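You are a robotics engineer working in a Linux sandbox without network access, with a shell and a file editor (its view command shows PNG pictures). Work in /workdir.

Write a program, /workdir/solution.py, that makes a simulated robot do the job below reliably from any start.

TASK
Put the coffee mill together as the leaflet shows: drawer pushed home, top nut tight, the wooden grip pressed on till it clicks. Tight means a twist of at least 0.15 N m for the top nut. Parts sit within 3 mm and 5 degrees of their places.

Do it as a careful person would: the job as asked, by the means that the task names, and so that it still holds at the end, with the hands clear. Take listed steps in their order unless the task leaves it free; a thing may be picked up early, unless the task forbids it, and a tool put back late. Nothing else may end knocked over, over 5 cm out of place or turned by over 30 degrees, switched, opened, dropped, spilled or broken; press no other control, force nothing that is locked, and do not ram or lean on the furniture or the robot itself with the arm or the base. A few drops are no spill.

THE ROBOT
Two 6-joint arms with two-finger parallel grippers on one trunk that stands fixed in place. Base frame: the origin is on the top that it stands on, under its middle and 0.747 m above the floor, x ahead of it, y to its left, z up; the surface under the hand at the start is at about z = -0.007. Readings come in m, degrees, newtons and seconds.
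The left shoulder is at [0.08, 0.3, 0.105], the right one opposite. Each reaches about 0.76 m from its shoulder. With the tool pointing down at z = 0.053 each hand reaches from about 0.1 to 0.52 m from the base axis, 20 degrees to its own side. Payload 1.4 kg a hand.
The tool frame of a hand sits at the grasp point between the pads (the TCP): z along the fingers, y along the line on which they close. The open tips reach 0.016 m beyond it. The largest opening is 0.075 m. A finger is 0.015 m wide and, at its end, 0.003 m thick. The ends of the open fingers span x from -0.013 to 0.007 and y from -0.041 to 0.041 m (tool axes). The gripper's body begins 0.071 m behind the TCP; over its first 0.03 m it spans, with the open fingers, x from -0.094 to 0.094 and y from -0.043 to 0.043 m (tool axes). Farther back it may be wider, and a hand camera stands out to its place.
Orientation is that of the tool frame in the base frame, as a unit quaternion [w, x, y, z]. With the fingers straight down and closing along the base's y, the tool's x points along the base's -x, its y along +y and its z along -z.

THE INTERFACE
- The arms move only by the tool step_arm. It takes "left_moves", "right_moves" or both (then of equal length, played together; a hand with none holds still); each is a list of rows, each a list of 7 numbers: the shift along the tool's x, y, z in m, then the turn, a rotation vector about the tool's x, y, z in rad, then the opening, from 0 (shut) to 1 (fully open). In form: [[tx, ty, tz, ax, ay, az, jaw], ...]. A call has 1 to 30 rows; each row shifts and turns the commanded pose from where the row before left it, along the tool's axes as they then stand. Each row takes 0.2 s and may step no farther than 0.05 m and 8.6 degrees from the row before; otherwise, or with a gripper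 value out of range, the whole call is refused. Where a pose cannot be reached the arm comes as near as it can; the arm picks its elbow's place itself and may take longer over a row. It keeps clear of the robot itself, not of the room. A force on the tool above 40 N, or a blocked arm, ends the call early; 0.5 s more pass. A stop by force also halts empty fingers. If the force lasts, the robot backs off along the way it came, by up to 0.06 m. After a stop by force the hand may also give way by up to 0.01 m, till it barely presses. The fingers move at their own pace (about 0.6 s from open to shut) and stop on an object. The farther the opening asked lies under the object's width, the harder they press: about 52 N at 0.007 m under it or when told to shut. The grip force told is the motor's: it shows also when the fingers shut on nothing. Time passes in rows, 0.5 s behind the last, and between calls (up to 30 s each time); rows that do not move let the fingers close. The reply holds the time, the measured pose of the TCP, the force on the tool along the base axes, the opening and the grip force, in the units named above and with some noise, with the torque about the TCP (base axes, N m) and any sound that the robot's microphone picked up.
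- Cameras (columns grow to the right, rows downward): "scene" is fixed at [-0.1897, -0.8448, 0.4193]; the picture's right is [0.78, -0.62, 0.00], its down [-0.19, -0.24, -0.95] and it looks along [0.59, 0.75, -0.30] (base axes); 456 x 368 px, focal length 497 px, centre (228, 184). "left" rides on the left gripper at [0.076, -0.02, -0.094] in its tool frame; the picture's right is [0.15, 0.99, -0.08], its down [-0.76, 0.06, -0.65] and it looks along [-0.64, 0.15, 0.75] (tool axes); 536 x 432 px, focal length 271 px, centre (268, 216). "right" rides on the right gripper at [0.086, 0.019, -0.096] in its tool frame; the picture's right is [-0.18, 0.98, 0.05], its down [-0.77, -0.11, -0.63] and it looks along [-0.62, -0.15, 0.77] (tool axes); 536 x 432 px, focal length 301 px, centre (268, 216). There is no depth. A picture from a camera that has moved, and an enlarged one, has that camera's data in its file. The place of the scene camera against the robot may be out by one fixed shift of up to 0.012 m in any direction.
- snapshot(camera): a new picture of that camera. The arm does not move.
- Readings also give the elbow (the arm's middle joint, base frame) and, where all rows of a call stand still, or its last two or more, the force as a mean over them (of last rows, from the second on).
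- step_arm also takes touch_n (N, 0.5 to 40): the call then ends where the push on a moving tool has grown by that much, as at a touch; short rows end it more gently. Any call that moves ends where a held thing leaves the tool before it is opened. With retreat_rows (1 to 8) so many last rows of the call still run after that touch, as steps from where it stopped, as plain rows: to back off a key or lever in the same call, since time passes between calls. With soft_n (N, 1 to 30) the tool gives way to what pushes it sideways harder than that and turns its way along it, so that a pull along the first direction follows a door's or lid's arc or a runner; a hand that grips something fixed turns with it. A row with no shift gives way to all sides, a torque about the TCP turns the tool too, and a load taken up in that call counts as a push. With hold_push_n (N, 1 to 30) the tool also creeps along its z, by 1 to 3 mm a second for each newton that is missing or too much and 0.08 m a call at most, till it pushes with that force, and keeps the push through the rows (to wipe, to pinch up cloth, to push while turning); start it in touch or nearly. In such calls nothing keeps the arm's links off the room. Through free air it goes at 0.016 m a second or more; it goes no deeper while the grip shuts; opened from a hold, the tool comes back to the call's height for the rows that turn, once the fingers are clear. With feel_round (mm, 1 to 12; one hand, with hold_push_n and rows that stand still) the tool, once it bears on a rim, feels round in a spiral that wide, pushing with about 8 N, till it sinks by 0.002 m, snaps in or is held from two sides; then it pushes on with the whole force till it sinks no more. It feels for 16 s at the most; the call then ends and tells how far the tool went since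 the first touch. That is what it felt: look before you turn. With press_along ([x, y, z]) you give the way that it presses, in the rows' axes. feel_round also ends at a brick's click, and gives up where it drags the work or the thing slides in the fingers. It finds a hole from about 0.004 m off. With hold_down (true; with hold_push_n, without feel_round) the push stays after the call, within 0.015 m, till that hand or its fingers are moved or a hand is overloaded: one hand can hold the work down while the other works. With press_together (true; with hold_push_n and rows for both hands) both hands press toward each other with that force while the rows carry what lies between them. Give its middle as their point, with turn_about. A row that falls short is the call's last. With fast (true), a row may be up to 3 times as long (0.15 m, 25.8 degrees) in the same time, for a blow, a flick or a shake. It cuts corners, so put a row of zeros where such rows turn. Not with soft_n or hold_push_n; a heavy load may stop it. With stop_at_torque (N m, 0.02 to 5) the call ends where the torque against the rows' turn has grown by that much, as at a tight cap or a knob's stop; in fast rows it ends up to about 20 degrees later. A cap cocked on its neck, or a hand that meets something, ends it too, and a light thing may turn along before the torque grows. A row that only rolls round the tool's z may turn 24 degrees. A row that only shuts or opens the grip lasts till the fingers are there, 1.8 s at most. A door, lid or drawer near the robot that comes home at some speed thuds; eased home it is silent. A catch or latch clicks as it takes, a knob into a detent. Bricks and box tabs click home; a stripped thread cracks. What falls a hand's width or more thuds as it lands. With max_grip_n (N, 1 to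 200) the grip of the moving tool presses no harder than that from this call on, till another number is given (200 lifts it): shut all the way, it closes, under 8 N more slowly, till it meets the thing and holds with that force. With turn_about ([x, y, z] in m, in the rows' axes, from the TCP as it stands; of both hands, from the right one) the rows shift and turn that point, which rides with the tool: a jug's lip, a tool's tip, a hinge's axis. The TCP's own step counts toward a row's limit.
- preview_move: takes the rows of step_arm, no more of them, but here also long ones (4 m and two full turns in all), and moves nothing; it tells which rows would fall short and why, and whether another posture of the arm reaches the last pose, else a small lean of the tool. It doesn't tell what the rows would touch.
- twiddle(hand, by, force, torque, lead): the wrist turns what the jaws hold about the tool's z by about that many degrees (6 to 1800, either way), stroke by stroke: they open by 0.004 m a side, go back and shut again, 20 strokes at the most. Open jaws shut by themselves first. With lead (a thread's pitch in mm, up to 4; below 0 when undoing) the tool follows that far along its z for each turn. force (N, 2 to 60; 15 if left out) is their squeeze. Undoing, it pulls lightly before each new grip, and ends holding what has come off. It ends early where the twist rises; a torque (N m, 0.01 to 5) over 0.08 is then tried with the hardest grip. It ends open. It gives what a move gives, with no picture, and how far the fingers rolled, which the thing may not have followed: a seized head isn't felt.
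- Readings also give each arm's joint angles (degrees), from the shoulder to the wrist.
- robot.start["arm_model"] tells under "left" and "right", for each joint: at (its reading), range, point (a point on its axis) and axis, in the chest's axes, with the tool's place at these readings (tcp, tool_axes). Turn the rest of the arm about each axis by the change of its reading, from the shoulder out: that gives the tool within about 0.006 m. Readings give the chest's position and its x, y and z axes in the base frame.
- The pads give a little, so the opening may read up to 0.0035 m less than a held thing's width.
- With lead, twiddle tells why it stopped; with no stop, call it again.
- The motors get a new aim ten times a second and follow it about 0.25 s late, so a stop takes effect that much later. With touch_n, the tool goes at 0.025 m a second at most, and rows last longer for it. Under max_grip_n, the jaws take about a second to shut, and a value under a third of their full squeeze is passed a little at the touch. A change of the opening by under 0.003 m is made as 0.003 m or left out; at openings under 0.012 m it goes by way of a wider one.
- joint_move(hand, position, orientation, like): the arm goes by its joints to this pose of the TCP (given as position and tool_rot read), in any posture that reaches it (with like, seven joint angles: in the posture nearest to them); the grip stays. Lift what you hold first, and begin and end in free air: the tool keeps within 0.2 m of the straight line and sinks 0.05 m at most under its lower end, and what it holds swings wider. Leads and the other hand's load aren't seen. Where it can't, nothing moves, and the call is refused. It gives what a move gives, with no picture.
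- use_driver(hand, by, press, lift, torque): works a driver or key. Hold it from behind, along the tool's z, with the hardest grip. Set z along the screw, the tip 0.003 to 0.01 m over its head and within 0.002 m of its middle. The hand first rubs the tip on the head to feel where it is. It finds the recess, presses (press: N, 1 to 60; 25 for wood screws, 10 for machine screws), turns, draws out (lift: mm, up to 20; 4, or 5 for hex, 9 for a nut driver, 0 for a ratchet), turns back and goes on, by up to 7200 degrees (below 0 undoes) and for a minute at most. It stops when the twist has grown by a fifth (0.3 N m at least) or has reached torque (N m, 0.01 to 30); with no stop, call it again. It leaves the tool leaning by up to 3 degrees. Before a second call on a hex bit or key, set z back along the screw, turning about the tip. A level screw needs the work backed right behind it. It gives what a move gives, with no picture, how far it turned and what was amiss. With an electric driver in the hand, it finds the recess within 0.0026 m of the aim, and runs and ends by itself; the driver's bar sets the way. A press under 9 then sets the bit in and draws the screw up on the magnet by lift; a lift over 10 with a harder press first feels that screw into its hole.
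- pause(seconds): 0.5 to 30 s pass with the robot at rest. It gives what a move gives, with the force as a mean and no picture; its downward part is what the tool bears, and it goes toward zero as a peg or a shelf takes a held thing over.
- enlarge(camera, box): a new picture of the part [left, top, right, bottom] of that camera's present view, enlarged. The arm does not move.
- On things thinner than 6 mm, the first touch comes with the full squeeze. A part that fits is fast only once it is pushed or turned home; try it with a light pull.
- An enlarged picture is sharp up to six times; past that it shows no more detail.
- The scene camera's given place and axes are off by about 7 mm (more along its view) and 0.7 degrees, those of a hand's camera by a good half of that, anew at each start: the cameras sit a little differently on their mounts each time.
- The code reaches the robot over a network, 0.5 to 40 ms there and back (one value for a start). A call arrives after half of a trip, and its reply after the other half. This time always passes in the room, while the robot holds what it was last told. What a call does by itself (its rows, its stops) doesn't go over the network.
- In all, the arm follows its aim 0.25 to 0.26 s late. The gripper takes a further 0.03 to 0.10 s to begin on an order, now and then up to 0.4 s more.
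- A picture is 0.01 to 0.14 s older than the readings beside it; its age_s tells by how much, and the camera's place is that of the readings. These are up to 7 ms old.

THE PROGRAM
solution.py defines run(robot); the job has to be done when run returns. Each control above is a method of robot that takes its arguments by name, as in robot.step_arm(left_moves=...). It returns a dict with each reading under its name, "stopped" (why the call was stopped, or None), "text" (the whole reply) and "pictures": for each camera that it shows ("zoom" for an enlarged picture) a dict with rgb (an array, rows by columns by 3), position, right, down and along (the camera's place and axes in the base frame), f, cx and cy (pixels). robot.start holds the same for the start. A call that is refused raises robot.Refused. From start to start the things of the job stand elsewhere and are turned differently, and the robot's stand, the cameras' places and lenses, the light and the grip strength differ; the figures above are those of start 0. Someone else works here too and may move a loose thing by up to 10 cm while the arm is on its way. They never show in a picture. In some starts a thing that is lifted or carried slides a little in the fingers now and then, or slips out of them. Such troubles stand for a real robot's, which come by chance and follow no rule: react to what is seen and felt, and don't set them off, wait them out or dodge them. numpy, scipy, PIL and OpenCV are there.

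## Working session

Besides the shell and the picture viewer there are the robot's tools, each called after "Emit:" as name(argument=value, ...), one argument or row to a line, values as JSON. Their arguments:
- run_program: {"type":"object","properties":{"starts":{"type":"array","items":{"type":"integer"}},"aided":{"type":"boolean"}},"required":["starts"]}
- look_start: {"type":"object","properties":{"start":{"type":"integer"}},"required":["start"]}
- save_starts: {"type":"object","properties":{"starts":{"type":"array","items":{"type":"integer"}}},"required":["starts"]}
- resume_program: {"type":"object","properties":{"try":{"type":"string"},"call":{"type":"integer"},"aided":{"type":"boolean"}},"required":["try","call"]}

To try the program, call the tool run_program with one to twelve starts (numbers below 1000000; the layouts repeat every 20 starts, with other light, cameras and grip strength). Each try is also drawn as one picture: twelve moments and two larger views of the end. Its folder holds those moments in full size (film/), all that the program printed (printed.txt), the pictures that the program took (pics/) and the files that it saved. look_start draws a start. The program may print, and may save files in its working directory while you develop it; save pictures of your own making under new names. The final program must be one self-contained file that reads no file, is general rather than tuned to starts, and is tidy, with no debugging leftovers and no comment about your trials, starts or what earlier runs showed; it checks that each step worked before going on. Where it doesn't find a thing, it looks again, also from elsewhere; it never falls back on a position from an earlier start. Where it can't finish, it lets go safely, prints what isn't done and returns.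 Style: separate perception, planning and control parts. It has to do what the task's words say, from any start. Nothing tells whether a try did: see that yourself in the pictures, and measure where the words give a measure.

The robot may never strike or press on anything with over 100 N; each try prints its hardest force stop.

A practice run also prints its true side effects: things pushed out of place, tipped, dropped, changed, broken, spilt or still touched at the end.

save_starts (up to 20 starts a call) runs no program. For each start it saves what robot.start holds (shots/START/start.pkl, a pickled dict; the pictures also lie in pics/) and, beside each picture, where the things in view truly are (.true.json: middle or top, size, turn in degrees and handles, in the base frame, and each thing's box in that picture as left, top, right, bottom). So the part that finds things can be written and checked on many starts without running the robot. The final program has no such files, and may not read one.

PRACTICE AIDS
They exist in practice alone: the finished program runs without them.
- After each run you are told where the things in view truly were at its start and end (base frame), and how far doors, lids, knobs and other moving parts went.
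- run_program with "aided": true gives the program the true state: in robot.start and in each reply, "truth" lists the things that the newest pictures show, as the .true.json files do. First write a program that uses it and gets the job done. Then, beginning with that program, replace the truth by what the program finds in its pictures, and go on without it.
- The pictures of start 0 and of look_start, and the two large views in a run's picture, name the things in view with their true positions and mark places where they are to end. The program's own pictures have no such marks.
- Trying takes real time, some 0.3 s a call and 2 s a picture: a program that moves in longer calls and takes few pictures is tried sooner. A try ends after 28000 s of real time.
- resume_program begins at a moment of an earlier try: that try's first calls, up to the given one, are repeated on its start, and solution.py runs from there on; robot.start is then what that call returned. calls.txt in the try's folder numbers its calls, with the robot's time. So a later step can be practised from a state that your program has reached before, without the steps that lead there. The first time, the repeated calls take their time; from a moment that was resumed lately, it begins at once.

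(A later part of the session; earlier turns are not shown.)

```bash
cd /workdir && cat src/60_control.py
```

```text
# ---------------------------------------------------------------------------
# Control: moving soft, sticky joints
#
# A joint only moves once its aim is a dead band ahead of it, so every aim is
# led by that much in the sense in which the joint has to go. Slow aims make a
# joint stick and jump; small corrections are therefore given as short pulses.
# ---------------------------------------------------------------------------

DEAD_BAND = np.array([0.45, 0.4, 0.45, 0.6, 0.85, 0.6]) * DEG
DEAD_BAND_PER_LOAD = np.array([0, 0.09, 0.1, 0.5, 0.5, 0]) * DEG  # per N m of gravity torque
STIFFNESS = np.array([80.0, 80.0, 80.0, 15.0, 15.0, 15.0])  # N m per radian
ROW_SHIFT, ROW_TURN, ROWS_PER_CALL = 0.048, 8.3 * DEG, 30
PULSE_SCATTER = np.array([0.14, 0.18, 0.22, 0.12, 0.1, 0.1]) * DEG
SHOULDER = np.eye(6)[1]


def read_pose(side, reply):
    pose = shift(reply[f"{side}_position"])
    pose[:3, :3] = Rotation.from_quat(np.roll(reply[f"{side}_tool_rot"], -1)).as_matrix()
    return pose


def read_joints(side, reply):
    """The joint readings, refined by the tool's pose, which is told more finely."""
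    sense = -SIDES[side]
    told = (np.delete(reply[f"{side}_joint angles"], 2) - [0, 0, 0, 0, 90, 0]) * [sense, 1, 1, 1, sense, sense] * DEG
    tool = tool_pose(told)
    weights = np.repeat([9, 0.8], 3)
    miss = pose_error(tool, inverse(ARM_BASES[side]) @ read_pose(side, reply), tool[:3, 3]) * weights
    slopes = jacobian(told, tool[:3, 3]) * weights[:, None]
    return told + np.linalg.solve(slopes.T @ slopes + np.eye(6), slopes.T @ miss)


def told_camera_pose(picture):
    pose = shift(picture["position"])
    axes = np.column_stack([picture[key] for key in ("right", "down", "along")])
    pose[:3, :3] = Rotation.from_matrix(axes).as_matrix()
    return pose


def paced(start, end, speed):
    """Joint angles, one set per row, that ease from start to end at a share of the top speed."""
    poses = tool_pose(np.linspace(start, end, 9))
    steps = np.array([to_twist(step) for step in inverse(poses[:-1]) @ poses[1:]])
    rows = 8 * max(norm(steps[:, :3], axis=1).max() / ROW_SHIFT, norm(steps[:, 3:], axis=1).max() / ROW_TURN)
    share = np.linspace(0, 1, int(1.5 * rows / speed) + 3)[1:, None]
    return start + (end - start) * share ** 2 * (3 - 2 * share)


class Arm:
    """What the program knows of one arm: where it is and what it was last told."""

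    def __init__(self, side, start):
        self.side = side
        mount = inverse(read_pose(side, start)) @ told_camera_pose(start["pictures"][side])
        self.calibration = Calibration(side, ARM_BASES[side], mount)
        self.read = self.aim = read_joints(side, start)
        self.play = np.zeros(6)  # on which side of its backlash each joint rests
        self.sense = np.zeros(6)  # on which side of its dead band each aim lies
        self.friction = np.ones(6)  # this arm's dead bands against the usual ones
        self.boost = np.full((2, 6), 0.6 * DEG)  # what a pulse needs beyond the dead band, down and up
        self.strain = np.zeros(6)  # extra lead that makes the tool push or carry
        self.gap = self.opening = start[f"{side}_grip_width"]
        self.load, self.hold = None, None  # the held body and its pose in the tool frame

    @property
    def q(self):
        return self.calibration.joints(self.read, self.play)

    @property
    def tool(self):
        return self.pose_at(self.q)

    @property
    def jaw(self):
        return float(np.clip(self.opening / FULL_GAP, 0, 1))

    def pose_at(self, q):
        return self.calibration.base @ tool_pose(q)

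    def joints_at(self, pose):
        return joints_for(inverse(self.calibration.base) @ pose)

    def slopes(self, point):
        """How each joint moves a point that rides on the tool, and turns the tool."""
        base = self.calibration.base
        return np.kron(np.eye(2), base[:3, :3]) @ jacobian(self.q, apply(inverse(base), point))

    def strain_for(self, point, force, torque=(0, 0, 0)):
        """The lead with which the tool exerts a force and a torque at a point."""
        return self.slopes(point).T @ np.r_[force, torque] / STIFFNESS

    def dead_band(self, q):
        return self.friction * (DEAD_BAND + DEAD_BAND_PER_LOAD * np.abs(gravity_torques(q)))

    def aim_for(self, q, sense):
        read = q - self.calibration.errors[:6]
        return read + q - self.calibration.joints(read, np.where(sense, sense, self.play)) + sense * self.dead_band(q)

    def aims_along(self, path, strain):
        """The aims that lead the joints along a path, while the strain goes over to the given one."""
        aims, self.sense = [], np.zeros(6)
        strains = np.linspace(self.strain, strain, len(path) + 1)[1:]
        for before, q, self.strain in zip([self.q, *path], path, strains):
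            self.sense = np.clip(self.sense + (q - before) / (0.15 * DEG), -1, 1)
            aims.append(self.aim_for(q, self.sense) + self.strain)
        return aims

    def rows(self, aims):
        rows = []
        for before, after in itertools.pairwise(tool_pose(np.array([self.aim, *aims]))):
            twist = to_twist(inverse(before) @ after)
            pieces = 1 + int(max(norm(twist[:3]) / ROW_SHIFT, norm(twist[3:]) / ROW_TURN))
            for a, b in itertools.pairwise([before, *between(before, after, pieces)]):
                rows.append([*to_twist(inverse(a) @ b).tolist(), self.jaw])
        self.aim = aims[-1]
        return rows

    def update(self, reply):
        read = read_joints(self.side, reply)
        change = (read - self.read) * (np.abs(read - self.read) > 0.08 * DEG)
        self.play = np.where(np.abs(change) > 2 * DEG, self.sense, np.clip(self.play + change / BACKLASH, -1, 1))
        self.read, self.gap = read, reply[f"{self.side}_grip_width"]
        if self.load is not None:
            self.load.pose = self.tool @ self.hold

    def learn(self):
        """After a move through free air, corrects the dead bands and the belief about the aim."""
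        band, moved = self.dead_band(self.q), np.abs(self.sense) == 1
        lag = self.aim - self.strain - self.read
        plausible = np.clip(lag, -1.6 * band, 1.6 * band)
        surprise = (plausible - self.sense * band) * moved
        dbg("learn", lag / DEG, self.sense, self.friction * 10, level=4)  #DBG
        self.aim = self.aim - (lag - plausible) - np.where(np.abs(surprise) > 0.7 * DEG, 0.6, 0.2) * surprise
        self.friction = np.clip(self.friction * (1 + 0.1 * np.clip(self.sense * surprise / band, -0.5, 0.5)), 0.6, 1.7)


class Rig:
    """The robot's two arms and hand cameras."""

    def __init__(self, robot):
        self.robot = robot
        self.arms = {side: Arm(side, robot.start) for side in SIDES}
        self.reply = robot.start

    def other(self, arm):
        return next(a for a in self.arms.values() if a is not arm)

    def send(self, aims, **options):
        """Plays one list of joint aims per arm; all motions come down to this."""
        rows = {arm: arm.rows(some) for arm, some in aims.items()}
        count = max(map(len, rows.values()))
        for arm, some in rows.items():
            some += [[0.0] * 6 + [arm.jaw]] * (count - len(some))
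        for first in range(0, count, ROWS_PER_CALL):
            moves = {f"{arm.side}_moves": some[first:first + ROWS_PER_CALL] for arm, some in rows.items()}
            self.reply = self.robot.step_arm(**moves, **options)
            if self.reply["stopped"]:
                break
        for arm in self.arms.values():
            arm.update(self.reply)
        if self.reply["stopped"]:
            for arm in aims:
                arm.aim, arm.strain = arm.read, np.zeros(6)
            raise Trouble(f"an arm was stopped: {self.reply['stopped']}")

    def drive(self, paths, strain=None, **options):
        self.send({arm: arm.aims_along(path, arm.strain if strain is None else strain) for arm, path in paths.items()},
                  **options)
        dbg_state(self, paths)  #DBG

    def travel(self, routes, speed=0.9):
        """Takes one arm or both through free air, by way of some joint waypoints."""
        self.drive({arm: np.vstack([paced(a, b, speed) for a, b in itertools.pairwise([arm.q, *route])])
                    for arm, route in routes.items()})
        for arm, route in routes.items():
            arm.learn()
            if norm(arm.tool[:3, 3] - arm.pose_at(route[-1])[:3, 3]) > 0.03:
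                raise Trouble(f"the {arm.side} arm didn't get where it was sent")

    def slide(self, arm, pose, step=6 * MM, **options):
        """Moves the tool straight to a pose, by so much a row."""
        twist = to_twist(inverse(arm.tool) @ pose)
        path = arm.joints_at(between(arm.tool, pose, 1 + int(max(norm(twist[:3]), 0.08 * norm(twist[3:])) / step)))
        if not np.all((path > JOINT_MIN) & (path < JOINT_MAX)):
            raise Trouble(f"a pose is out of the {arm.side} arm's reach")
        self.drive({arm: path}, **options)

    def pulse(self, arm, nudge):
        """Kicks some joints on by a little, and learns how hard a kick each one needs."""
        before, arm.sense = arm.q, np.sign(nudge)
        side = (nudge > 0).astype(int), np.arange(6)
        peak = arm.aim_for(before + nudge, arm.sense) + arm.sense * arm.boost[side] + 0.3 * nudge
        self.send({arm: [peak + arm.strain, arm.aim_for(before + nudge, np.zeros(6)) + arm.strain]})
        short = (before + nudge - arm.q) * arm.sense
        dbg("pulse", nudge / DEG * 10, (arm.q - before) / DEG * 10, arm.boost[side] / DEG * 10, level=4)  #DBG
        gain = np.where(short > 0.7 * np.abs(nudge), 0.22 * DEG, np.clip(0.5 * short, -0.25 * DEG, 0.15 * DEG))
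        arm.boost[side] = np.clip(arm.boost[side] + gain, -0.2 * DEG, 1.5 * DEG)

    def trim(self, arm, pose, point, tolerance, tries=12, on_arc=False):
        """Nudges as few joints as will do, till a point on the tool and its turn are within tolerance.

        With `on_arc`, the arc on which the shoulder swings that point counts as the vertical.
        """
        rider = apply(inverse(pose), point)
        for count in range(tries):
            here = apply(arm.tool, rider)
            slopes, measure = arm.slopes(here), np.eye(6)
            if on_arc:
                measure[:2, 2] = -slopes[:2, 1] / slopes[2, 1]
            miss = measure @ pose_error(arm.tool, pose, here) / tolerance
            slopes = measure @ slopes / tolerance[:, None]
            dbg("trim", count, miss * tolerance / [MM, MM, MM, DEG, DEG, DEG], level=2)  #DBG
            if np.abs(miss).max() < 1:
                return True
            choices = []
            for chosen in list(itertools.product((0, 1), repeat=6))[1:]:
                nudge = np.linalg.lstsq(slopes * chosen, miss, rcond=1e-6)[0] * chosen
                choices.append((norm(miss - slopes @ nudge) ** 2 + norm(slopes * chosen * PULSE_SCATTER) ** 2, nudge))
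            nudge = min(choices, key=lambda choice: choice[0])[1]
            if np.abs(nudge).max() > 1.5 * DEG:
                self.drive({arm: np.linspace(arm.q, arm.q + nudge, 3)[1:]})
            else:
                self.pulse(arm, nudge)
        return False

    def relax(self, arm):
        """Takes the aim back to where the arm is, so that it pushes on nothing."""
        self.drive({arm: np.array([arm.q] * 2)}, strain=np.zeros(6))

    def set_gap(self, arm, opening, **options):
        arm.opening = opening
        self.drive({arm: np.array([arm.q] * 3)}, **options)

    def look(self, arm, points=None):
        """A picture from a hand's camera; with points, an enlarged one of just those."""
        state = arm.calibration, arm.read, arm.play, arm.gap
        if points is None:
            return View(self.robot.snapshot(camera=arm.side)["pictures"][arm.side], *state)
        whole = View(self.robot.start["pictures"][arm.side], *state)
        pixels = np.clip(whole.project(points)[0], 0, whole.size)
        half = whole.size * np.clip((np.ptp(pixels, axis=0) / whole.size).max() * 1.1 + 0.04, 1 / 6, 1) / 2
        middle = np.clip((pixels.min(0) + pixels.max(0)) / 2, half, whole.size - half)
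        box = np.r_[middle - half, middle + half].round().astype(int).tolist()
        return View(self.robot.enlarge(camera=arm.side, box=box)["pictures"]["zoom"], *state)
```

```bash
cd /workdir && cat src/48_grasps.py src/50_planning.py
```

```text
# ---------------------------------------------------------------------------
# Planning: grasps and places
# ---------------------------------------------------------------------------

PAD = np.array([0, 0, 9 * MM])  # the middle of the fingertips' pads, in the tool frame
ALL_ROUND = np.arange(0, 360, 15) * DEG
PITCHES = np.arange(-30, 36, 5) * DEG
SEATED = {"shaft": 59, "ring": 90, "hopper": 90, "lid": 145.2, "collar": 167.2, "crank": 178, "nut": 189, "grip": 186}  # mm up
SEAT_TOP, SHAFT_LENGTH, CRANK_RADIUS = 103, 140, 80.2  # mm
DRAWER_HOME, DRAWER_LENGTH = np.array([0, -53, 12]), 96.8  # mm


# The narrow places on a part's way down: a height on the part, and the point (mm) of another part that it has to pass.
SHAFT_TIP = "shaft", (0, 0, SHAFT_LENGTH)
GATES = {
    "shaft": (0, "mill", (0, 0, 68)), "ring": (0, "mill", (0, 0, SEAT_TOP)), "hopper": (39, *SHAFT_TIP),
    "lid": (3, *SHAFT_TIP), "collar": (0, *SHAFT_TIP), "crank": (0, *SHAFT_TIP), "nut": (0, *SHAFT_TIP),
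    "grip": (0, "crank", (CRANK_RADIUS, 0, 27.5))}


def pinch(point, yaw, pitch):
    """Tool poses whose pads are over a point and whose tips reach down to it.

    The camera side faces `yaw`, and a positive pitch lowers it.
    """
    below_pad = np.maximum(5.8 * np.sin(pitch), -3 * np.sin(pitch)) * MM + 7 * MM * np.cos(pitch)
    return lifted(shift(point) @ turn(2, yaw) @ turn(1, pitch) @ turn(0, np.pi), below_pad) @ shift(-PAD)


@dataclass
class Grasps:
    """Ways to take a part: tool poses in the part's frame, and what each one costs."""
    tools: np.ndarray
    costs: np.ndarray
    width: float


def grasps_for(name, body):
    def family(point, width, yaws=ALL_ROUND, pitches=PITCHES, best=10 * DEG):
        yaw, pitch = (a.ravel() for a in np.meshgrid(yaws, pitches))
        return Grasps(pinch(np.array(point) * MM * body.scale, yaw, pitch), np.abs(pitch - best) / (30 * DEG),
                      width * MM * body.scale)

    both_ways = np.array([0, np.pi])
    if name == "mill":
        return family((0, 0, 92), 58.6, ALL_ROUND[np.abs(np.cos(ALL_ROUND)) > 0.4], best=0)
    if name == "drawer":
        return family((0, 10, 18), 56.8, both_ways + np.pi / 2, np.arange(-30, 46, 5) * DEG, best=35 * DEG)
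    if name == "shaft":
        return family((0, 0, 92), 9.6, pitches=np.arange(-30, 61, 10) * DEG, best=30 * DEG)
    if name == "hopper":
        rim = family((0, 41.7, 48), 2, both_ways, np.arange(30, 51, 5) * DEG, best=35 * DEG)
        return Grasps((turn(2, ALL_ROUND)[:, None] @ rim.tools).reshape(-1, 4, 4), np.tile(rim.costs, len(ALL_ROUND)),
                      rim.width)
    if name == "crank":
        return family((0, 0, 2), 21, ALL_ROUND[np.abs(np.cos(ALL_ROUND)) > 0.8], best=20 * DEG)
    if name == "grip":
        lying = family((0, 0, 0), 26, heading(body.pose[:3, 2]) + both_ways, best=-25 * DEG)
        lying.tools[:, :3, 3] += body.point((0, 0, 22)) - apply(lying.tools, PAD)
        return Grasps(inverse(body.pose) @ lying.tools, lying.costs, lying.width)
    floor, width = {"ring": (14, 41.2), "lid": (12, 22.8), "collar": (2, 28), "nut": (5, 23.4)}[name]
    return family((0, 0, floor), width, best=20 * DEG)


def opening_for(width):
    return min(width + 18 * MM, FULL_GAP)


def hover_height(body, tool):
    """How far above a grasp the fingers are well clear of the part."""
    return np.maximum(body.skin()[:, 2].max() + 24 * MM - apply(tool, PAD)[..., 2], 30 * MM)


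def stacked(mill, heights, yaws=ALL_ROUND):
    """Poses on the mill's axis: for each yaw, one at each of the heights (mm)."""
    return mill.pose @ turn(2, yaws)[:, None] @ lifted(np.eye(4), np.array(heights) * MM * mill.scale)


def drawer_pose(mill, out, up=0.0):
    """The drawer's pose when it is pulled out and raised by so much (mm)."""
    out, up = np.broadcast_arrays(out, up)
    return mill.pose @ shift((DRAWER_HOME + np.stack([0 * out, -out, up], -1)) * MM * mill.scale)


def drawer_out(mill, pose):
    """How far (mm) a drawer at this pose is pulled out."""
    return DRAWER_HOME[1] - (inverse(mill.pose) @ pose)[1, 3] / (MM * mill.scale)


def ways_for(name, parts):
    """The ways by which a part can come to its place on the mill, and what each one costs."""
    mill = parts["mill"]
    over_shaft = SEATED["shaft"] + SHAFT_LENGTH + 10
    if name == "drawer":
        outs = np.array([24, 28, 32])
        return np.array([drawer_pose(mill, [112, 112, out], [45, 1.5, 1.5]) for out in outs]), (outs - 24) / 16
    if name == "shaft":
        return stacked(mill, [SEAT_TOP + 14, SEATED[name]], np.arange(6) * 60 * DEG), 0.0
    if name == "ring":
        ways = np.repeat(stacked(mill, [over_shaft + 8, 170, 140, 110, SEATED[name]], np.array([0, np.pi])), 2, 0)
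        for way, base in zip(ways, itertools.cycle(ARM_BASES.values())):
            tilt = from_twist(np.r_[0, 0, 0, 25 * DEG * unit(np.cross(mill.pose[:3, 3] - base[:3, 3], UP))])
            for pose in way[:2]:
                middle = apply(pose, [0, 0, 7 * MM])
                pose[:] = shift(middle) @ tilt @ shift(-middle) @ pose
        return ways, 0.0
    if name == "crank":
        yaws = wrap(heading((inverse(mill.pose) @ parts["shaft"].pose)[:3, 0]) + np.arange(6) * 60 * DEG)
        return stacked(mill, [over_shaft, SEATED[name]], yaws), 0.0
    if name == "grip":
        yaw = heading((inverse(mill.pose) @ parts["crank"].pose)[:3, 0])
        pin = mill.at(mill.pose @ turn(2, yaw) @ shift([CRANK_RADIUS * MM * mill.scale, 0, 0]))
        return stacked(pin, [SEATED["crank"] + 37, SEATED[name]]), 0.0
    return stacked(mill, [over_shaft, SEATED[name]]), 0.0


@dataclass
class Transfer:
    """Which arm takes a part, how, and through which poses the part comes to its place."""
    arm: object
    grasp: np.ndarray
    width: float
    stations: np.ndarray
    cost: float
# ---------------------------------------------------------------------------
# Planning: clearance, routes and viewpoints
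# ---------------------------------------------------------------------------

FINGER_POINTS = np.array([(x, y, z) for z in (16, 9, 2, -11, -22, -34, -46)
                          for x in np.linspace(7, np.interp(-z, (-16, 11, 34, 46), (-3, -28, -58, -94)), 2 + (16 - z) // 15)
                          for y in (0, np.interp(-z, (-16, 11, 46), (3, 6, 21)))]) * MM
HAND_BALLS = np.array([(x, y, -70, 22) for x in (-84, -58, -32, -6) for y in (-45, -15, 15, 45)]
                      + [(-44, 0, z, 37) for z in (-110, -145, -180)] + [(-82, 0, -100, 26), (10, 0, -118, 14),
                                                                         (45, 0, -113, 16)]) * MM
TRUNK_BALLS = np.array([(-0.12 * z, 0, z, 0.058) for z in np.arange(0, 0.7, 0.05)])
TRUNK_FOOT = 0.06
FAR = 0.06  # clearances beyond this count as this


def joint_room(q):
    """How far the joints stay from their limits; negative or NaN where they can't get there."""
    return np.minimum(q - JOINT_MIN, JOINT_MAX - q).min(-1)


def arm_balls(arm, q):
    """Centres and radii of balls that cover an arm, but for its fingers."""
    joints = apply(arm.calibration.base, arm_points(q))
    shares = [(0, s) for s in (0.4, 0.6, 0.8)] + [(1, s) for s in np.linspace(0, 1, 6)] + [(2, 0.6)]
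    links = np.stack([joints[..., k, :] * (1 - s) + joints[..., k + 1, :] * s for k, s in shares], -2)
    wrist_motor = joints[..., 3:, :] - 0.065 * (turn(2, q[..., 0]) @ turn(1, q[..., 1:4].sum(-1)))[..., None, :3, 0]
    camera = apply(arm.calibration.mount, [0, 0, -13 * MM])
    hand = apply(arm.pose_at(q), np.vstack([HAND_BALLS[:, :3], camera]))
    return (np.concatenate([links, wrist_motor, hand], -2),
            np.r_[np.full(len(shares), 0.05), 0.048, HAND_BALLS[:, 3], 0.023])


def finger_points(gap):
    one = FINGER_POINTS + [0, gap / 2, 0]
    return np.vstack([one, one * [1, -1, 1]])


def nearest(bodies, points, radii=0.0):
    """For each row of points (or balls), the least distance to any of the bodies."""
    radii = np.broadcast_to(radii, points.shape[:-1])
    out = np.full(points.shape[:-1], FAR)
    for body in bodies:
        corners = body.corners()
        beyond = np.maximum(corners.min(0) - points, points - corners.max(0)).max(-1)
        near = beyond - radii < np.minimum(out.min(-1, keepdims=True), FAR / 2)
        if near.any():
            out[near] = np.minimum(out[near], body.distance(points[near]) - radii[near])
    return out.min(-1)


def shortfall(value, least, enough):
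    """A cost that is 0 where there is enough of something, 1 at the least that will do and infinite below it."""
    return np.where(value >= least, np.maximum(enough - value, 0) / (enough - least), np.inf)


def distance_from_site(sites, points):
    """How far some points are from the ground that the mill, its drawer and the hand behind that need."""
    local = apply(inverse(sites), points) / MM
    lane = np.where(local[..., 2] > 20, 155, 100)
    beyond = [np.abs(local[..., :2]) - 64, np.stack([np.abs(local[..., 0]) - 35, np.abs(local[..., 1] + lane) - lane], -1)]
    return norm(np.maximum(beyond, 0), axis=-1).min((0, 2)) * MM


@contextlib.contextmanager
def supposing(body, pose):
    """Plans as if a body were somewhere else."""
    real, body.pose = body.pose, pose
    try:
        yield
    finally:
        body.pose = real


class Planner:
    """Finds postures and routes that keep an arm clear of everything."""

    def __init__(self, scene, arms):
        self.scene, self.arms = scene, list(arms)
        self.random = np.random.default_rng(1)
        postures = self.random.uniform(np.array([-110, -45, 30, 10, -75, -110]) * DEG,
                                       np.array([110, 60, 140, 82, 75, 110]) * DEG, (150000, 6))
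        tools = tool_pose(postures)
        sound = (tools[:, 2, 2] < -0.2) & (np.abs(tools[:, 2, 3] - 0.12) < 0.18) & (norm(tools[:, :2, 3], axis=1) > 0.16)
        self.postures, self.tools = postures[sound], tools[sound]

    def clearance(self, arm, q, gap=None, load=None, part=None):
        """Least distance of the arm from all else, for each posture; `load` is a body posed in the tool frame.

        With `part`, the hand is about to take or place that part: the fingers may then come close to things,
        the load may touch what it goes on, and the other arm is taken to make way.
        """
        tools = arm.pose_at(q)
        centres, radii = arm_balls(arm, q)
        tips = apply(tools, finger_points(arm.gap if gap is None else gap))
        bodies = [body for body in self.scene.parts.values() if body not in (arm.load, part)]
        slack = 0 if part is None else 3 * MM
        out = np.minimum(nearest(bodies + [part] * (load is None and slack > 0), centres, radii),
                         nearest(bodies, tips) + slack)
        if load is not None:
            carried = apply(tools, load.skin())
            out = np.minimum(out, nearest([b for b in bodies if not slack or b not in self.scene.stack], carried))
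            tips = np.concatenate([tips, carried], -2)
        points, sizes = np.concatenate([centres, tips], -2), np.r_[radii, np.zeros(tips.shape[-2])]
        heights = points[..., 2] + 3 * slack * (sizes == 0)
        out = np.minimum(out, (np.minimum(self.scene.room.distance(points), heights) - sizes).min(-1))
        balls = [TRUNK_BALLS, [(*arm.calibration.base[:2, 3], z, 0.065) for z in (0.03, 0.11)]]
        for other in self.arms:
            if other is not arm and part is None:
                fingers = apply(other.tool, finger_points(other.gap))[::3]
                balls += [np.c_[arm_balls(other, other.q)], np.c_[fingers, np.full(len(fingers), 4 * MM)]]
        balls, moving = np.vstack(balls), np.r_[3:len(radii), len(radii):len(sizes):3]
        apart = cdist(points[:, moving].reshape(-1, 3), balls[:, :3]) - balls[:, 3]
        out = np.minimum(out, (apart.min(1).reshape(len(q), -1) - sizes[moving]).min(1))
        folded = norm(points[:, moving[8:], None] - centres[:, None, :3], axis=-1) - sizes[moving[8:], None] - radii[0]
        return np.minimum(out, folded.min((1, 2)))

    def route(self, arm, goal, margin=18 * MM):
        """Joint waypoints to a posture; near its two ends the route may be as tight as they are."""
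        load = None if arm.load is None else arm.load.at(arm.hold)
        ends = np.array([arm.q, goal])
        tight = self.clearance(arm, ends, load=load) - 1.5 * MM
        weights = np.array([1, 1, 1, 0.6, 0.5, 0.3])

        def free(a, b):
            q = np.linspace(a, b, 2 + int(norm((b - a) * weights) / (2 * DEG)))
            need = np.minimum(margin, (tight + 0.06 * norm((q[:, None] - ends) * weights, axis=-1)).min(1))
            return all(np.all(self.clearance(arm, q[k::4], load=load) >= need[k::4]) for k in (0, 2, 1, 3) if k < len(q))

        if free(*ends):
            return [goal]
        raised = arm.joints_at(lifted(arm.pose_at(ends)[:, None], np.array([0.04, 0.09, 0.15]))).reshape(-1, 6)
        nodes = np.vstack([ends, raised[np.isfinite(raised).all(1)]])
        known = {}
        for scatter in (0.15, 0.3, 0.5, 0.8):
            fresh = (ends[0] + self.random.uniform(-0.1, 1.1, (120, 1)) * (ends[1] - ends[0])
                     + self.random.normal(size=(120, 6)) * scatter - np.array([0, 0.5, 0.3, 0, 0, 0]) * scatter)
            nodes = np.vstack([nodes, fresh])
            nodes[2:] = np.clip(nodes[2:], JOINT_MIN + 5 * DEG, JOINT_MAX - 5 * DEG)
            costs = cdist(nodes * weights, nodes * weights) + 0.05
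            shut = self.clearance(arm, nodes, load=load) < np.r_[-1, -1, np.full(len(nodes) - 2, margin)]
            costs[shut] = costs[:, shut] = 0
            for _ in range(120):
                for (i, j), is_free in known.items():
                    costs[i, j] = costs[j, i] = costs[i, j] * is_free
                before = dijkstra(costs, indices=1, return_predecessors=True)[1]
                if before[0] < 0:
                    break
                chain = [0]
                while chain[-1] != 1:
                    chain.append(before[chain[-1]])
                for pair in itertools.pairwise(chain):
                    if pair not in known:
                        known[pair] = free(*nodes[list(pair)])
                if all(known[pair] for pair in itertools.pairwise(chain)):
                    return list(nodes[chain[1:]])
        raise Trouble(f"no free way for the {arm.side} arm")

    def viewpoint(self, arm, points, distance, elevation, merit=None, blockers=(), keep_off=()):
        """A free posture from which the hand's camera sees the points.

        `merit` rates the directions from the points to the camera; `keep_off` lists points to stay away from.
        """
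        cameras = arm.calibration.base @ self.tools @ arm.calibration.mount
        middle = np.mean(points, axis=0)
        local, offset = apply(inverse(cameras), middle), cameras[:, :3, 3] - middle
        across, down = (local[:, :2] / np.maximum(local[:, 2:], 1e-6)).T
        score = (-((norm(offset, axis=1) - distance) / 0.08) ** 2
                 - ((np.arcsin(unit(offset)[:, 2]) - elevation) / (18 * DEG)) ** 2
                 - 0.3 * norm(self.postures - arm.q, axis=1) + (merit(unit(offset)) if merit else 0))
        score -= 40 * (np.maximum(np.abs(across) - 0.5, 0) + np.maximum(np.abs(down + 0.25) - 0.2, 0)).clip(max=1)
        best, best_score = None, -np.inf
        for batch in np.argsort(-score)[:3000].reshape(-1, 20):
            if score[batch[0]] < best_score:
                break
            good = self.clearance(arm, self.postures[batch]) > 22 * MM
            if len(keep_off):
                centres, radii = arm_balls(arm, self.postures[batch])
                centres = np.concatenate([centres, arm.pose_at(self.postures[batch])[:, None, :3, 3]], 1)
                apart = cdist(centres.reshape(-1, 3), keep_off).min(1).reshape(20, -1) - np.r_[radii, 0.03]
                good &= apart.min(1) > 0.08
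            for k in batch[good]:
                score[k] -= 12 * np.mean(np.any([body.hides(points, cameras[k, :3, 3]) for body in blockers], axis=0))
                if score[k] > best_score:
                    best, best_score = k, score[k]
        if best is None:
            raise Trouble(f"no place for the {arm.side} camera to look from")
        dbg("viewpoint", best_score, level=2)  #DBG
        return self.postures[best]

    def transfer(self, body, grasps, ways, way_costs=0.0, arms=None):
        """The best arm, grasp and way, or None. A way lists the part's poses from free air to its place."""
        found = []
        for arm in arms or self.arms:
            takes = body.pose @ grasps.tools
            takes = arm.joints_at(np.stack([takes, lifted(takes, hover_height(body, takes))]))
            puts = arm.joints_at(ways[:, :, None] @ grasps.tools)
            room = np.minimum(joint_room(takes).min(0), joint_room(puts).min(1))
            costs = grasps.costs + np.reshape(way_costs, (-1, 1)) + 1.8 * shortfall(room, 4 * DEG, 16 * DEG)
            live = np.isfinite(costs).any(0)
            if live.any() and arm.load is not body:
                space = np.min([self.clearance(arm, q[live], opening_for(grasps.width), part=body) for q in takes], axis=0)
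                costs[:, live] += 2 * shortfall(space, 2 * MM, 8 * MM)
            for k in np.argsort(costs, axis=None)[:min(200, np.isfinite(costs).sum())]:
                way, grasp = np.unravel_index(k, costs.shape)
                load = body.at(inverse(grasps.tools[grasp]))
                if self.clearance(arm, puts[way, :, grasp], grasps.width + 8 * MM, load, body).min() > 3 * MM:
                    found.append(Transfer(arm, grasps.tools[grasp], grasps.width, ways[way], costs[way, grasp]))
                    break
        return min(found, key=lambda transfer: transfer.cost, default=None)

    def fitting(self, name):
        """The transfer that brings a part to its place on the mill, or None."""
        body = self.scene.parts[name]
        return self.transfer(body, grasps_for(name, body), *ways_for(name, self.scene.parts))

    def site(self):
        """Where the mill should stand, and the names of the parts that are in the way there."""
        parts, mill = self.scene.parts, self.scene.parts["mill"]
        grid = np.meshgrid(np.arange(0.24, 0.42, 0.015), np.arange(-0.12, 0.13, 0.015), 0, ALL_ROUND)
        sites = np.concatenate([[mill.pose], (shift(np.stack(grid[:3], -1)) @ turn(2, grid[3])).reshape(-1, 4, 4)])
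        reach = np.max([norm(sites[:, :2, 3] - base[:2, 3], axis=1) for base in ARM_BASES.values()], axis=0)
        costs = np.maximum(reach - 0.39, 0) / 0.025 + norm(sites[:, :2, 3] - mill.pose[:2, 3], axis=1) / 0.3
        costs[1:] += 1.2 + np.abs(wrap(heading(sites[1:, :3, 0]) - heading(mill.pose[:3, 0]))) / np.pi
        tools = (drawer_pose(mill.at(sites[:, None]), [112, 0])
                 @ pinch(np.array([0, 10, 18]) * MM, -np.pi / 2, 45 * DEG))
        room = np.fmax(*(joint_room(arm.joints_at(tools)).min(1) for arm in self.arms))
        costs += shortfall(room, 10 * DEG, 30 * DEG)
        extent = np.concatenate([apply(sites, mill.shape.skin), apply(tools[:, 0], [(0, 0, 0), (0.1, 0, -0.11)])], 1)
        trunk = norm(extent[..., :2], axis=-1) - TRUNK_FOOT
        costs += shortfall(np.minimum(self.scene.room.distance(extent), trunk).min(1), 22 * MM, 50 * MM)
        in_way = {}
        for name, body in parts.items():
            if body not in self.scene.stack:
                space = distance_from_site(sites, body.skin())
                if name in ("holder", "shaft"):
                    costs += shortfall(space, 14 * MM, 50 * MM)
                else:
                    in_way[name] = space < 16 * MM
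                    costs += np.where(in_way[name], 1.2, 0.6 * shortfall(space, 15 * MM, 40 * MM))
        best = costs.argmin()
        if not np.isfinite(costs[best]):
            raise Trouble("no place where the mill could be worked on")
        dbg("site", sites[best, :3, 3] / MM, heading(sites[best, :3, 0]) / DEG, "cost", costs[best], costs[0])  #DBG
        return sites[best], [name for name, flags in in_way.items() if flags[best]]

    def mill_move(self, site):
        """The transfer that brings the mill to its site, turned as nearly right as one grasp allows."""
        mill = self.scene.parts["mill"]
        ways = lifted((site @ turn(2, ALL_ROUND))[:, None], np.array([25 * MM, 0]))
        return self.transfer(mill, grasps_for("mill", mill), ways, 2 * np.abs(wrap(ALL_ROUND)) + 2 * (ALL_ROUND > 0))

    def aside(self, name, site):
        """The transfer that sets a part down clear of the mill's site, where it is easy to take."""
        body, mill = self.scene.parts[name], self.scene.parts["mill"]
        middle = body.skin().mean(0) * [1, 1, 0]
        radius = norm(body.skin()[:, :2] - middle[:2], axis=1).max()
        spots = np.stack(np.meshgrid(np.arange(0.14, 0.5, 0.02), np.arange(-0.44, 0.45, 0.02), 0), -1).reshape(-1, 3)
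        others = np.vstack([other.skin() for other in self.scene.parts.values() if other is not body])
        space = np.min([cdist(spots[:, :2], others[:, :2]).min(1), distance_from_site(shift(-spots) @ site, [[0, 0, 0]]),
                        self.scene.room.bare(spots)], axis=0) - radius
        reach = np.min([norm(spots[:, :2] - base[:2, 3], axis=1) for base in ARM_BASES.values()], axis=0)
        costs = 2 * shortfall(space, 20 * MM, 60 * MM) + ((reach - 0.3) / 0.09) ** 2 + norm(spots - middle, axis=1) / 0.3
        found = []
        while len(found) < 2 and np.isfinite(costs.min()):
            k = costs.argmin()
            poses = shift(spots[k]) @ turn(2, ALL_ROUND[::2]) @ shift(-middle) @ settled(body)
            follow_up = []
            for pose in poses[:1] if name in ROUND else poses:
                with supposing(mill, site), supposing(body, pose):
                    follow_up.append(getattr(self.fitting(name), "cost", 8))
            ways = lifted(poses[:, None], np.array([30 * MM, 0]))
            move = self.transfer(body, grasps_for(name, body), ways, costs[k] + np.array(follow_up))
            found += [move] if move else []
            costs[norm(spots - spots[k], axis=1) < 0.07] = np.inf
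        return min(found, key=lambda transfer: transfer.cost, default=None)
```

```bash
cd /workdir && cat src/00_head.py src/10_geometry.py src/20_solids.py src/21_shapes.py src/22_gripper.py
```

```text
"""Assembles the coffee mill with two soft arms and their hand cameras."""

import contextlib
import itertools
from dataclasses import dataclass, field

import cv2
import numpy as np
from numpy.linalg import norm
from scipy import ndimage, sparse
from scipy.sparse.csgraph import connected_components, dijkstra
from scipy.spatial import ConvexHull
from scipy.spatial.distance import cdist
from scipy.spatial.transform import Rotation


class Trouble(Exception):
    """A step can't be done, or didn't work."""
# ---------------------------------------------------------------------------
# Geometry and kinematics
# ---------------------------------------------------------------------------

DEG = np.pi / 180
MM = 1e-3
UP = np.array([0.0, 0.0, 1.0])
SIDES = {"left": 1.0, "right": -1.0}


def turn(axis, angle):
    """Homogeneous rotation(s) about the x (0), y (1) or z (2) axis."""
    angle = np.asarray(angle, float)
    out = np.zeros(angle.shape + (4, 4))
    i, j = (axis + 1) % 3, (axis + 2) % 3
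    out[..., axis, axis] = out[..., 3, 3] = 1
    out[..., i, i] = out[..., j, j] = np.cos(angle)
    out[..., j, i] = np.sin(angle)
    out[..., i, j] = -out[..., j, i]
    return out


def shift(offset):
    """Homogeneous translation(s)."""
    offset = np.asarray(offset, float)
    out = np.broadcast_to(np.eye(4), offset.shape[:-1] + (4, 4)).copy()
    out[..., :3, 3] = offset
    return out


def lifted(pose, height):
    return shift(np.multiply.outer(height, UP)) @ pose


def inverse(pose):
    out = np.zeros_like(pose)
    out[..., :3, :3] = np.swapaxes(pose[..., :3, :3], -1, -2)
    out[..., :3, 3:] = -out[..., :3, :3] @ pose[..., :3, 3:]
    out[..., 3, 3] = 1
    return out


def apply(pose, points):
    """Points (n, 3) or one point, carried by one pose or a stack of poses."""
    points = np.asarray(points, float)
    if points.ndim == 1:
        return pose[..., :3, :3] @ points + pose[..., :3, 3]
    return points @ np.swapaxes(pose[..., :3, :3], -1, -2) + pose[..., None, :3, 3]


def from_twist(twist):
    """Pose from a shift and a rotation vector."""
    out = shift(twist[:3])
    out[:3, :3] = cv2.Rodrigues(np.array(twist[3:6], float))[0]
    return out


def to_twist(pose):
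    return np.r_[pose[:3, 3], Rotation.from_matrix(pose[:3, :3]).as_rotvec()]


def pose_error(pose, goal, point):
    """The shift of a point that rides on a pose, and the turn, that bring the pose to a goal."""
    motion = goal @ inverse(pose)
    return np.r_[apply(motion, point) - point, to_twist(motion)[3:]]


def unit(vector):
    return vector / np.maximum(norm(vector, axis=-1, keepdims=True), 1e-12)


def wrap(angle, period=2 * np.pi):
    return (angle + period / 2) % period - period / 2


def heading(vector):
    return np.arctan2(vector[..., 1], vector[..., 0])


def lean(pose):
    """Angle between a pose's z axis and the vertical."""
    return np.arccos(np.clip(pose[..., 2, 2], -1, 1))


def aligned(pose, axis):
    """The pose turned the shortest way, about its origin, till its z axis is `axis`."""
    cross = np.cross(pose[:3, 2], axis)
    angle = np.arctan2(norm(cross), pose[:3, 2] @ axis)
    out = pose.copy()
    out[:3, :3] = cv2.Rodrigues(unit(cross) * angle)[0] @ pose[:3, :3]
    return out


def between(start, end, count):
    """Poses along the straight way from start (left out) to end."""
    twist = to_twist(inverse(start) @ end)
    return np.array([start @ from_twist(twist * k / count) for k in range(1, count + 1)])


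UPPER_ARM, FOREARM, FOREARM_BEND = 0.264, np.hypot(0.245, 0.06), np.arctan2(0.06, 0.245)
SHOULDER_OFFSET, WRIST_LINK = 0.02, 0.074
WRIST_TO_TCP = np.array([0.044, 0.0, 0.1663])
JOINT_MIN = np.array([-148, -88, 2, -88, -88, -118]) * DEG
JOINT_MAX = np.array([148, 118, 175, 88, 88, 118]) * DEG
ARM_BASES = {side: shift([0.06, 0.3 * sign, 0.105]) for side, sign in SIDES.items()}


def arm_points(q):
    """Shoulder, elbow, forearm end and wrist centre in the arm's own frame, for joint angles (..., 6)."""
    pitch = np.stack([q[..., 1] * 0 + np.pi / 2, q[..., 1], q[..., 1] + q[..., 2] - FOREARM_BEND,
                      q[..., 1:4].sum(-1)], -1)
    lengths = np.array([SHOULDER_OFFSET, UPPER_ARM, FOREARM, WRIST_LINK])
    out, up = np.cumsum(lengths * np.sin(pitch), -1), np.cumsum(lengths * np.cos(pitch), -1)
    return np.stack([out * np.cos(q[..., :1]), out * np.sin(q[..., :1]), up], -1)


def tool_pose(q):
    """Forward kinematics; both arms use the same joint senses here."""
    return (shift(arm_points(q)[..., 3, :]) @ turn(2, q[..., 0]) @ turn(1, q[..., 1:4].sum(-1))
            @ turn(0, q[..., 4]) @ turn(2, q[..., 5]) @ shift(WRIST_TO_TCP))


def joints_for(pose):
    """Inverse kinematics, elbow up; NaN where the pose is out of reach."""
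    wrist = apply(pose, -WRIST_TO_TCP)
    yaw = heading(wrist)
    local = turn(2, -yaw) @ pose
    pitch = np.arctan2(local[..., 0, 2], local[..., 2, 2]) % (2 * np.pi)
    out = np.hypot(wrist[..., 0], wrist[..., 1]) - SHOULDER_OFFSET - WRIST_LINK * np.sin(pitch)
    up = wrist[..., 2] - WRIST_LINK * np.cos(pitch)
    cosine = (out ** 2 + up ** 2 - UPPER_ARM ** 2 - FOREARM ** 2) / (2 * UPPER_ARM * FOREARM)
    bend = np.arccos(np.where(np.abs(cosine) < 0.985, cosine, np.nan))
    shoulder = np.arctan2(out, up) - np.arctan2(FOREARM * np.sin(bend), UPPER_ARM + FOREARM * cosine)
    elbow = bend + FOREARM_BEND
    return np.stack([yaw, shoulder, elbow, pitch - shoulder - elbow,
                     -np.arcsin(np.clip(local[..., 1, 2], -1, 1)),
                     np.arctan2(local[..., 1, 0], local[..., 1, 1])], -1)


def jacobian(q, point):
    """Velocity of a point that rides on the tool, and the tool's spin, per joint."""
    shoulder, elbow, forearm, wrist = arm_points(q)
    frame = turn(2, q[0]) @ turn(1, q[1:4].sum())
    axes = np.array([UP, frame[:3, 1], frame[:3, 1], frame[:3, 1], frame[:3, 0],
                     (frame @ turn(0, q[4]))[:3, 2]])
    origins = np.array([np.zeros(3), shoulder, elbow, forearm, wrist, wrist])
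    return np.vstack([np.cross(axes, point - origins).T, axes.T])


def gravity_torques(q):
    """Rough torque that the arm's own weight puts on each joint."""
    points = arm_points(q)
    middles = (points[1:] + points[:-1]) / 2
    hand = apply(tool_pose(q), [-0.04, 0, -0.11])
    torques = np.zeros(6)
    for last, (point, mass) in enumerate(zip([*middles, points[3], hand], [1.2, 0.9, 0.45, 0.35, 0.7]), 2):
        torques[:last] -= 9.81 * mass * jacobian(q, point)[2, :last]
    return torques
# ---------------------------------------------------------------------------
# Shape models
#
# A solid gives its signed distance and samples of its edges. A sample is a row
# of: point, tangent, the normals of the two faces that meet there, whether the
# edge shows even when it isn't the outline, and its rounding radius.
# ---------------------------------------------------------------------------

def edge_rows(points, tangent, first, second, sharp, rounding=0.0):
    rows = np.zeros((len(points), 14))
    for at, values in zip((0, 3, 6, 9), (points, tangent, first, second)):
        rows[:, at:at + 3] = values
    rows[:, 12], rows[:, 13] = sharp, rounding
    return rows


def spaced(start, end):
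    """Sample points on a line; long lines get them more thinly."""
    count = int(1.1 * (norm(end - start) / MM) ** 0.75 + 0.63)
    return start + np.outer((np.arange(count) + 0.5) / max(count, 1), end - start)


class Convex:
    """The convex hull of some corners (mm), optionally with rounded edges."""

    def __init__(self, corners, rounding=0.0):
        self.corners, self.rounding = np.array(corners, float) * MM, rounding * MM
        hull = ConvexHull(self.corners)
        self.planes = hull.equations[np.unique(hull.equations.round(7) + 0.0, axis=0, return_index=True)[1]]
        touching = np.abs(self.corners @ self.planes[:, :3].T + self.planes[:, 3]) < 1e-7
        rows = []
        for i, j in itertools.combinations(range(len(self.corners)), 2):
            normals = self.planes[touching[i] & touching[j], :3]
            if len(normals) == 2:
                start, end = self.corners[[i, j]]
                rows.append(edge_rows(spaced(start, end), unit(end - start), *normals,
                                      normals[0] @ normals[1] < 0.8, self.rounding))
        self.edges = np.vstack(rows)

    def distance(self, points):
        return (points @ self.planes[:, :3].T + self.planes[:, 3]).max(-1) - self.rounding


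class Block(Convex):
    """A box over three ranges (mm), optionally with a bore along the z axis."""

    def __init__(self, x, y, z, rounding=0.0, bore=0.0):
        ranges = [(min(r) + rounding, max(r) - rounding) for r in (x, y, z)]
        super().__init__(list(itertools.product(*ranges)), rounding)
        self.middle, self.half = self.corners.mean(0), np.ptp(self.corners, axis=0) / 2
        self.bore = bore * MM

    def distance(self, points):
        beyond = np.abs(points - self.middle) - self.half
        signed = norm(np.maximum(beyond, 0), axis=-1) + np.minimum(beyond.max(-1), 0) - self.rounding
        return np.maximum(signed, self.bore - np.hypot(points[..., 0], points[..., 1])) if self.bore else signed


class Lathe:
    """A turned solid; its profile of (radius, height) in mm runs counter-clockwise."""
    FACETS = 72

    def __init__(self, profile, at=(0, 0, 0), tip=0.0, slot=None):
        self.profile = np.array(profile, float) * MM
        self.frame = shift(np.array(at) * MM) @ turn(0, tip)
        self.slot = slot
        self.steps = np.roll(self.profile, -1, 0) - self.profile
        normals = unit(self.steps)[:, ::-1] * [1, -1]
        rows = []
        for k, (corner, step) in enumerate(zip(self.profile, self.steps)):
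            if corner[0] > 0:
                count = 4 * int(4.3 * (corner[0] / MM) ** 0.5)
                angles = (np.arange(count) + 0.5) * 2 * np.pi / count
                rows.append(edge_rows(self.spin(corner, angles), self.spin((1, 0), angles + np.pi / 2),
                                      self.spin(normals[k - 1], angles), self.spin(normals[k], angles),
                                      normals[k - 1] @ normals[k] < 0.8))
            angles, half = np.arange(self.FACETS) * 2 * np.pi / self.FACETS, np.pi / self.FACETS
            for point in spaced(corner, corner + step):
                if point[0] > 0 and abs(normals[k, 0]) > 0.1:
                    rows.append(edge_rows(self.spin(point, angles), self.spin(unit(step), angles),
                                          self.spin(normals[k], angles - half),
                                          self.spin(normals[k], angles + half), False))
        self.edges = moved_edges(self.frame, np.vstack(rows))
        if slot:
            self.edges = self.edges[np.abs(self.edges[:, 1]) > slot * MM]

    @staticmethod
    def spin(point, angles):
        return np.c_[point[0] * np.cos(angles), point[0] * np.sin(angles), np.full(len(angles), point[1])]

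    def distance(self, points):
        local = (points - self.frame[:3, 3]) @ self.frame[:3, :3]
        r = np.hypot(local[..., 0], local[..., 1])[..., None] - self.profile[:, 0]
        z = local[..., 2:] - self.profile[:, 1]
        dr, dz = self.steps.T
        along = np.clip((r * dr + z * dz) / (dr ** 2 + dz ** 2), 0, 1)
        on_axis = (self.profile[:, 0] == 0) & (dr == 0)
        size = np.sqrt(((r - along * dr) ** 2 + (z - along * dz) ** 2 + on_axis).min(-1))
        crossings = ((z >= 0) != (z >= dz)) & ((z * dr - r * dz) * dz > 0)
        signed = np.where(crossings.sum(-1) % 2, -size, size)
        return np.maximum(signed, self.slot * MM - np.abs(local[..., 1])) if self.slot else signed


def moved_edges(pose, edges):
    out = edges.copy()
    out[:, :12] = (edges[:, :12].reshape(-1, 3) @ pose[:3, :3].T).reshape(-1, 12)
    out[:, :3] += pose[:3, 3]
    return out


def prism(outline_, heights):
    return Convex([(x, y, z) for x, y in outline_ for z in heights])


def hexagon(across, heights):
    """Corners of a hexagon with flats toward +x and -x, at each of the heights."""
    angles = (np.arange(6) + 0.5) * np.pi / 3
    return [(across / 3 ** 0.5 * np.cos(a), across / 3 ** 0.5 * np.sin(a), z) for z in heights for a in angles]


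class Shape:
    """A union of solids."""

    def __init__(self, *solids):
        self.solids = solids
        kept = []
        for solid in solids:
            edges = solid.edges
            probe = edges[:, :3] + unit(edges[:, 6:9] + edges[:, 9:12]) * (edges[:, 13:] + 0.3 * MM)
            exposed = np.ones(len(edges), bool)
            for other in solids:
                if other is not solid:
                    exposed &= other.distance(probe) > 0.27 * MM
            kept.append(edges[exposed])
        self.edges = np.vstack(kept)
        self.low = (self.edges[:, :3] - self.edges[:, 13:]).min(0)
        self.high = (self.edges[:, :3] + self.edges[:, 13:]).max(0)
        surface = self.edges[:, :3] + self.edges[:, 13:] * unit(self.edges[:, 6:9] + self.edges[:, 9:12])
        self.skin, apart = np.zeros((60, 3)), norm(surface, axis=1)
        for k in range(len(self.skin)):
            self.skin[k] = surface[apart.argmax()]
            apart = np.minimum(apart if k else np.inf, norm(surface - self.skin[k], axis=1))

    def distance(self, points):
        return np.min([solid.distance(points) for solid in self.solids], axis=0)


@dataclass(eq=False)
class Body:
    """A shape at some pose and scale."""
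    shape: Shape
    pose: np.ndarray
    scale: float = 1.0

    def at(self, pose):
        return Body(self.shape, pose, self.scale)

    def point(self, local_mm):
        return apply(self.pose, np.array(local_mm, float) * MM * self.scale)

    def skin(self):
        """Points spread evenly over the body."""
        return apply(self.pose, self.shape.skin * self.scale)

    def corners(self):
        return apply(self.pose, np.array(list(itertools.product(*zip(self.shape.low, self.shape.high)))) * self.scale)

    def distance(self, points):
        return self.shape.distance((points - self.pose[:3, 3]) @ self.pose[:3, :3] / self.scale) * self.scale

    def hides(self, points, eye):
        """Which of the points this body hides from the eye."""
        start = apply(inverse(self.pose), points) / self.scale
        way = apply(inverse(self.pose), eye) / self.scale - start
        length, way = norm(way, axis=1), unit(way) + 1e-12
        low, high = (self.shape.low - start) / way, (self.shape.high - start) / way
        gone = np.maximum(np.minimum(low, high).max(1), 0)
        end = np.minimum(np.maximum(low, high).min(1), length)
        hidden, live = np.zeros(len(points), bool), np.flatnonzero(gone < end)
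        for count in range(45):
            if not len(live):
                break
            free = self.shape.distance(start[live] + gone[live, None] * way[live])
            hidden[live] = free < 0
            gone[live] += np.maximum(free, (0.6 + 0.08 * count) * MM)
            live = live[(free >= 0) & (gone[live] < end[live])]
        return hidden
SHAPES = {
    "mill": Shape(
        Block((-62.7, 62.7), (-54, 62.7), (3.5, 13), 2.5),
        *(Lathe([(0, 0), (7, 0), (7, 3.5), (0, 3.5)], (x, y, 0)) for x in (-47, 47) for y in (-42, 47)),
        Block((-60.8, 60.8), (-60.8, 60.8), (79, 90), 2.5, bore=31),
        Block((-53, -29.5), (-53, 53), (13, 79)),
        Block((29.5, 53), (-53, 53), (13, 79)),
        Block((-29.5, 29.5), (-53, -44), (49, 79)),
        Block((-29.5, 29.5), (44, 53), (13, 79)),
        Lathe([(16, 79), (32, 79), (32, 90), (29.3, 90), (29.3, 101), (27.4, 103), (22.1, 103), (21, 101.9),
               (21, 90), (16, 90)], slot=4.5),
        Block((-29.5, 29.5), (-8, 8), (58, 68), bore=5.5),
        Lathe([(3.9, 58), (7, 58), (7, 68), (3.9, 68)])),
    "drawer": Shape(
        Block((-28.5, 28.5), (0, 7.3), (0, 34.7)),
        *(prism([(23.8 * side, 7.3), (28.3 * side, 7.3), (28.3 * side, 91), (26.3 * side, 96.8),
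                 (23.8 * side, 96.8)], (0, 32.8)) for side in (1, -1)),
        Block((-23.8, 23.8), (92.1, 96.8), (0, 31)),
        Block((-23.8, 23.8), (7.3, 92.1), (0, 3.8)),
        Lathe([(0, 0), (3.2, 0), (3.2, 5), (7.4, 9.6), (7.4, 14.4), (4.5, 17.4), (0, 17.4)], (0, 0, 18.5), np.pi / 2)),
    "holder": Shape(Block((-28.6, 28.6), (-28.6, 28.6), (0, 24.7), 1.5)),
    "shaft": Shape(
        Lathe([(0, 0), (3, 0), (3, 20.7), (13.2, 20.7), (13.2, 24), (5.6, 47.6), (4.8, 47.6), (4.8, 118.5),
               (0, 118.5)]),
        Convex(hexagon(7.6, (118.5, 127.4)) + hexagon(5.5, (129.9,))),
        Lathe([(0, 129.9), (2.9, 129.9), (2.9, 138.4), (1.9, 140), (0, 140)])),
    "ring": Shape(
        Lathe([(15, 0), (20.6, 0), (20.6, 21), (17.6, 21), (12.9, 2.6)]),
        Block((20, 27.5), (-2.6, 2.6), (3, 11)),
        Block((-27.5, -20), (-2.6, 2.6), (3, 11))),
    "hopper": Shape(
        Lathe([(30.3, 0), (33.7, 0), (33.7, 22.7), (39.1, 33), (42, 46), (42.9, 61), (40.8, 61), (40, 46), (37.1, 34),
               (30.3, 23)]),
        Lathe([(5.4, 39), (9.9, 39), (9.9, 50), (5.4, 50)])),
    "lid": Shape(Lathe([(5.5, 5.8), (37, 5.8), (37, 0), (39.5, 0), (39.5, 5.8), (43.7, 5.8), (43.7, 8.7), (11.4, 8.7),
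                        (11.4, 22), (5.5, 22)])),
    "collar": Shape(Lathe([(5.2, 0), (14, 0), (14, 10.7), (6.3, 10.7), (5.2, 9.6)])),
    "crank": Shape(
        Lathe([(4.2, 0), (10.5, 0), (10.5, 11.2), (4.2, 11.2)]),
        Block((9, 74), (-5.5, 5.5), (0.3, 7.3), 0.8),
        Lathe([(0, 0), (8.3, 0), (8.3, 8.1), (2.9, 8.1), (2.9, 25.7), (1.8, 27.5), (0, 27.5)], (80.2, 0, 0))),
    "nut": Shape(Lathe([(0, 0), (8, 0), (8, 4.6), (11.7, 4.6), (11.7, 15.8), (10.1, 18.1), (0, 18.1)])),
    "grip": Shape(Lathe([(0, 0), (8.5, 0), (8.1, 6), (11.5, 14), (12.9, 19.5), (13, 26), (10.2, 31.5), (5.2, 34.4),
                         (0, 34.4)])),
}
ROUND = ("hopper", "lid", "collar", "nut")  # parts that look the same from every side
FINGER_SECTIONS = [  # tool z, then the ranges of x and of y from the pad outward (mm)
    (16, (-3, 5.8), (0, 2.7)), (-11, (-28, 7), (0.9, 6)), (-34, (-58, 7), (1.6, 16)), (-54, (-94, 7), (2.2, 23))]
FINGERS = [Shape(*(Convex([(x, sign * y, z) for z, xs, ys in pair for x in xs for y in ys])
                   for pair in itertools.pairwise(FINGER_SECTIONS))) for sign in (1, -1)]
PALM = Shape(Block((-98, 10), (-62, 62), (-86, -54)))
MOTOR = Shape(Lathe([(0, -195), (29, -195), (29, -86), (0, -86)], (-44, 0, 0)))
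FULL_GAP = 75 * MM
TIP = 16 * MM  # how far the fingers reach beyond the TCP


def gripper_bodies(tool, gap):
    """The two fingers, the palm and the motor of a gripper."""
    fingers = [Body(shape, tool @ shift([0, sign * gap / 2, 0])) for shape, sign in zip(FINGERS, (1, -1))]
    return fingers + [Body(PALM, tool), Body(MOTOR, tool)]
```

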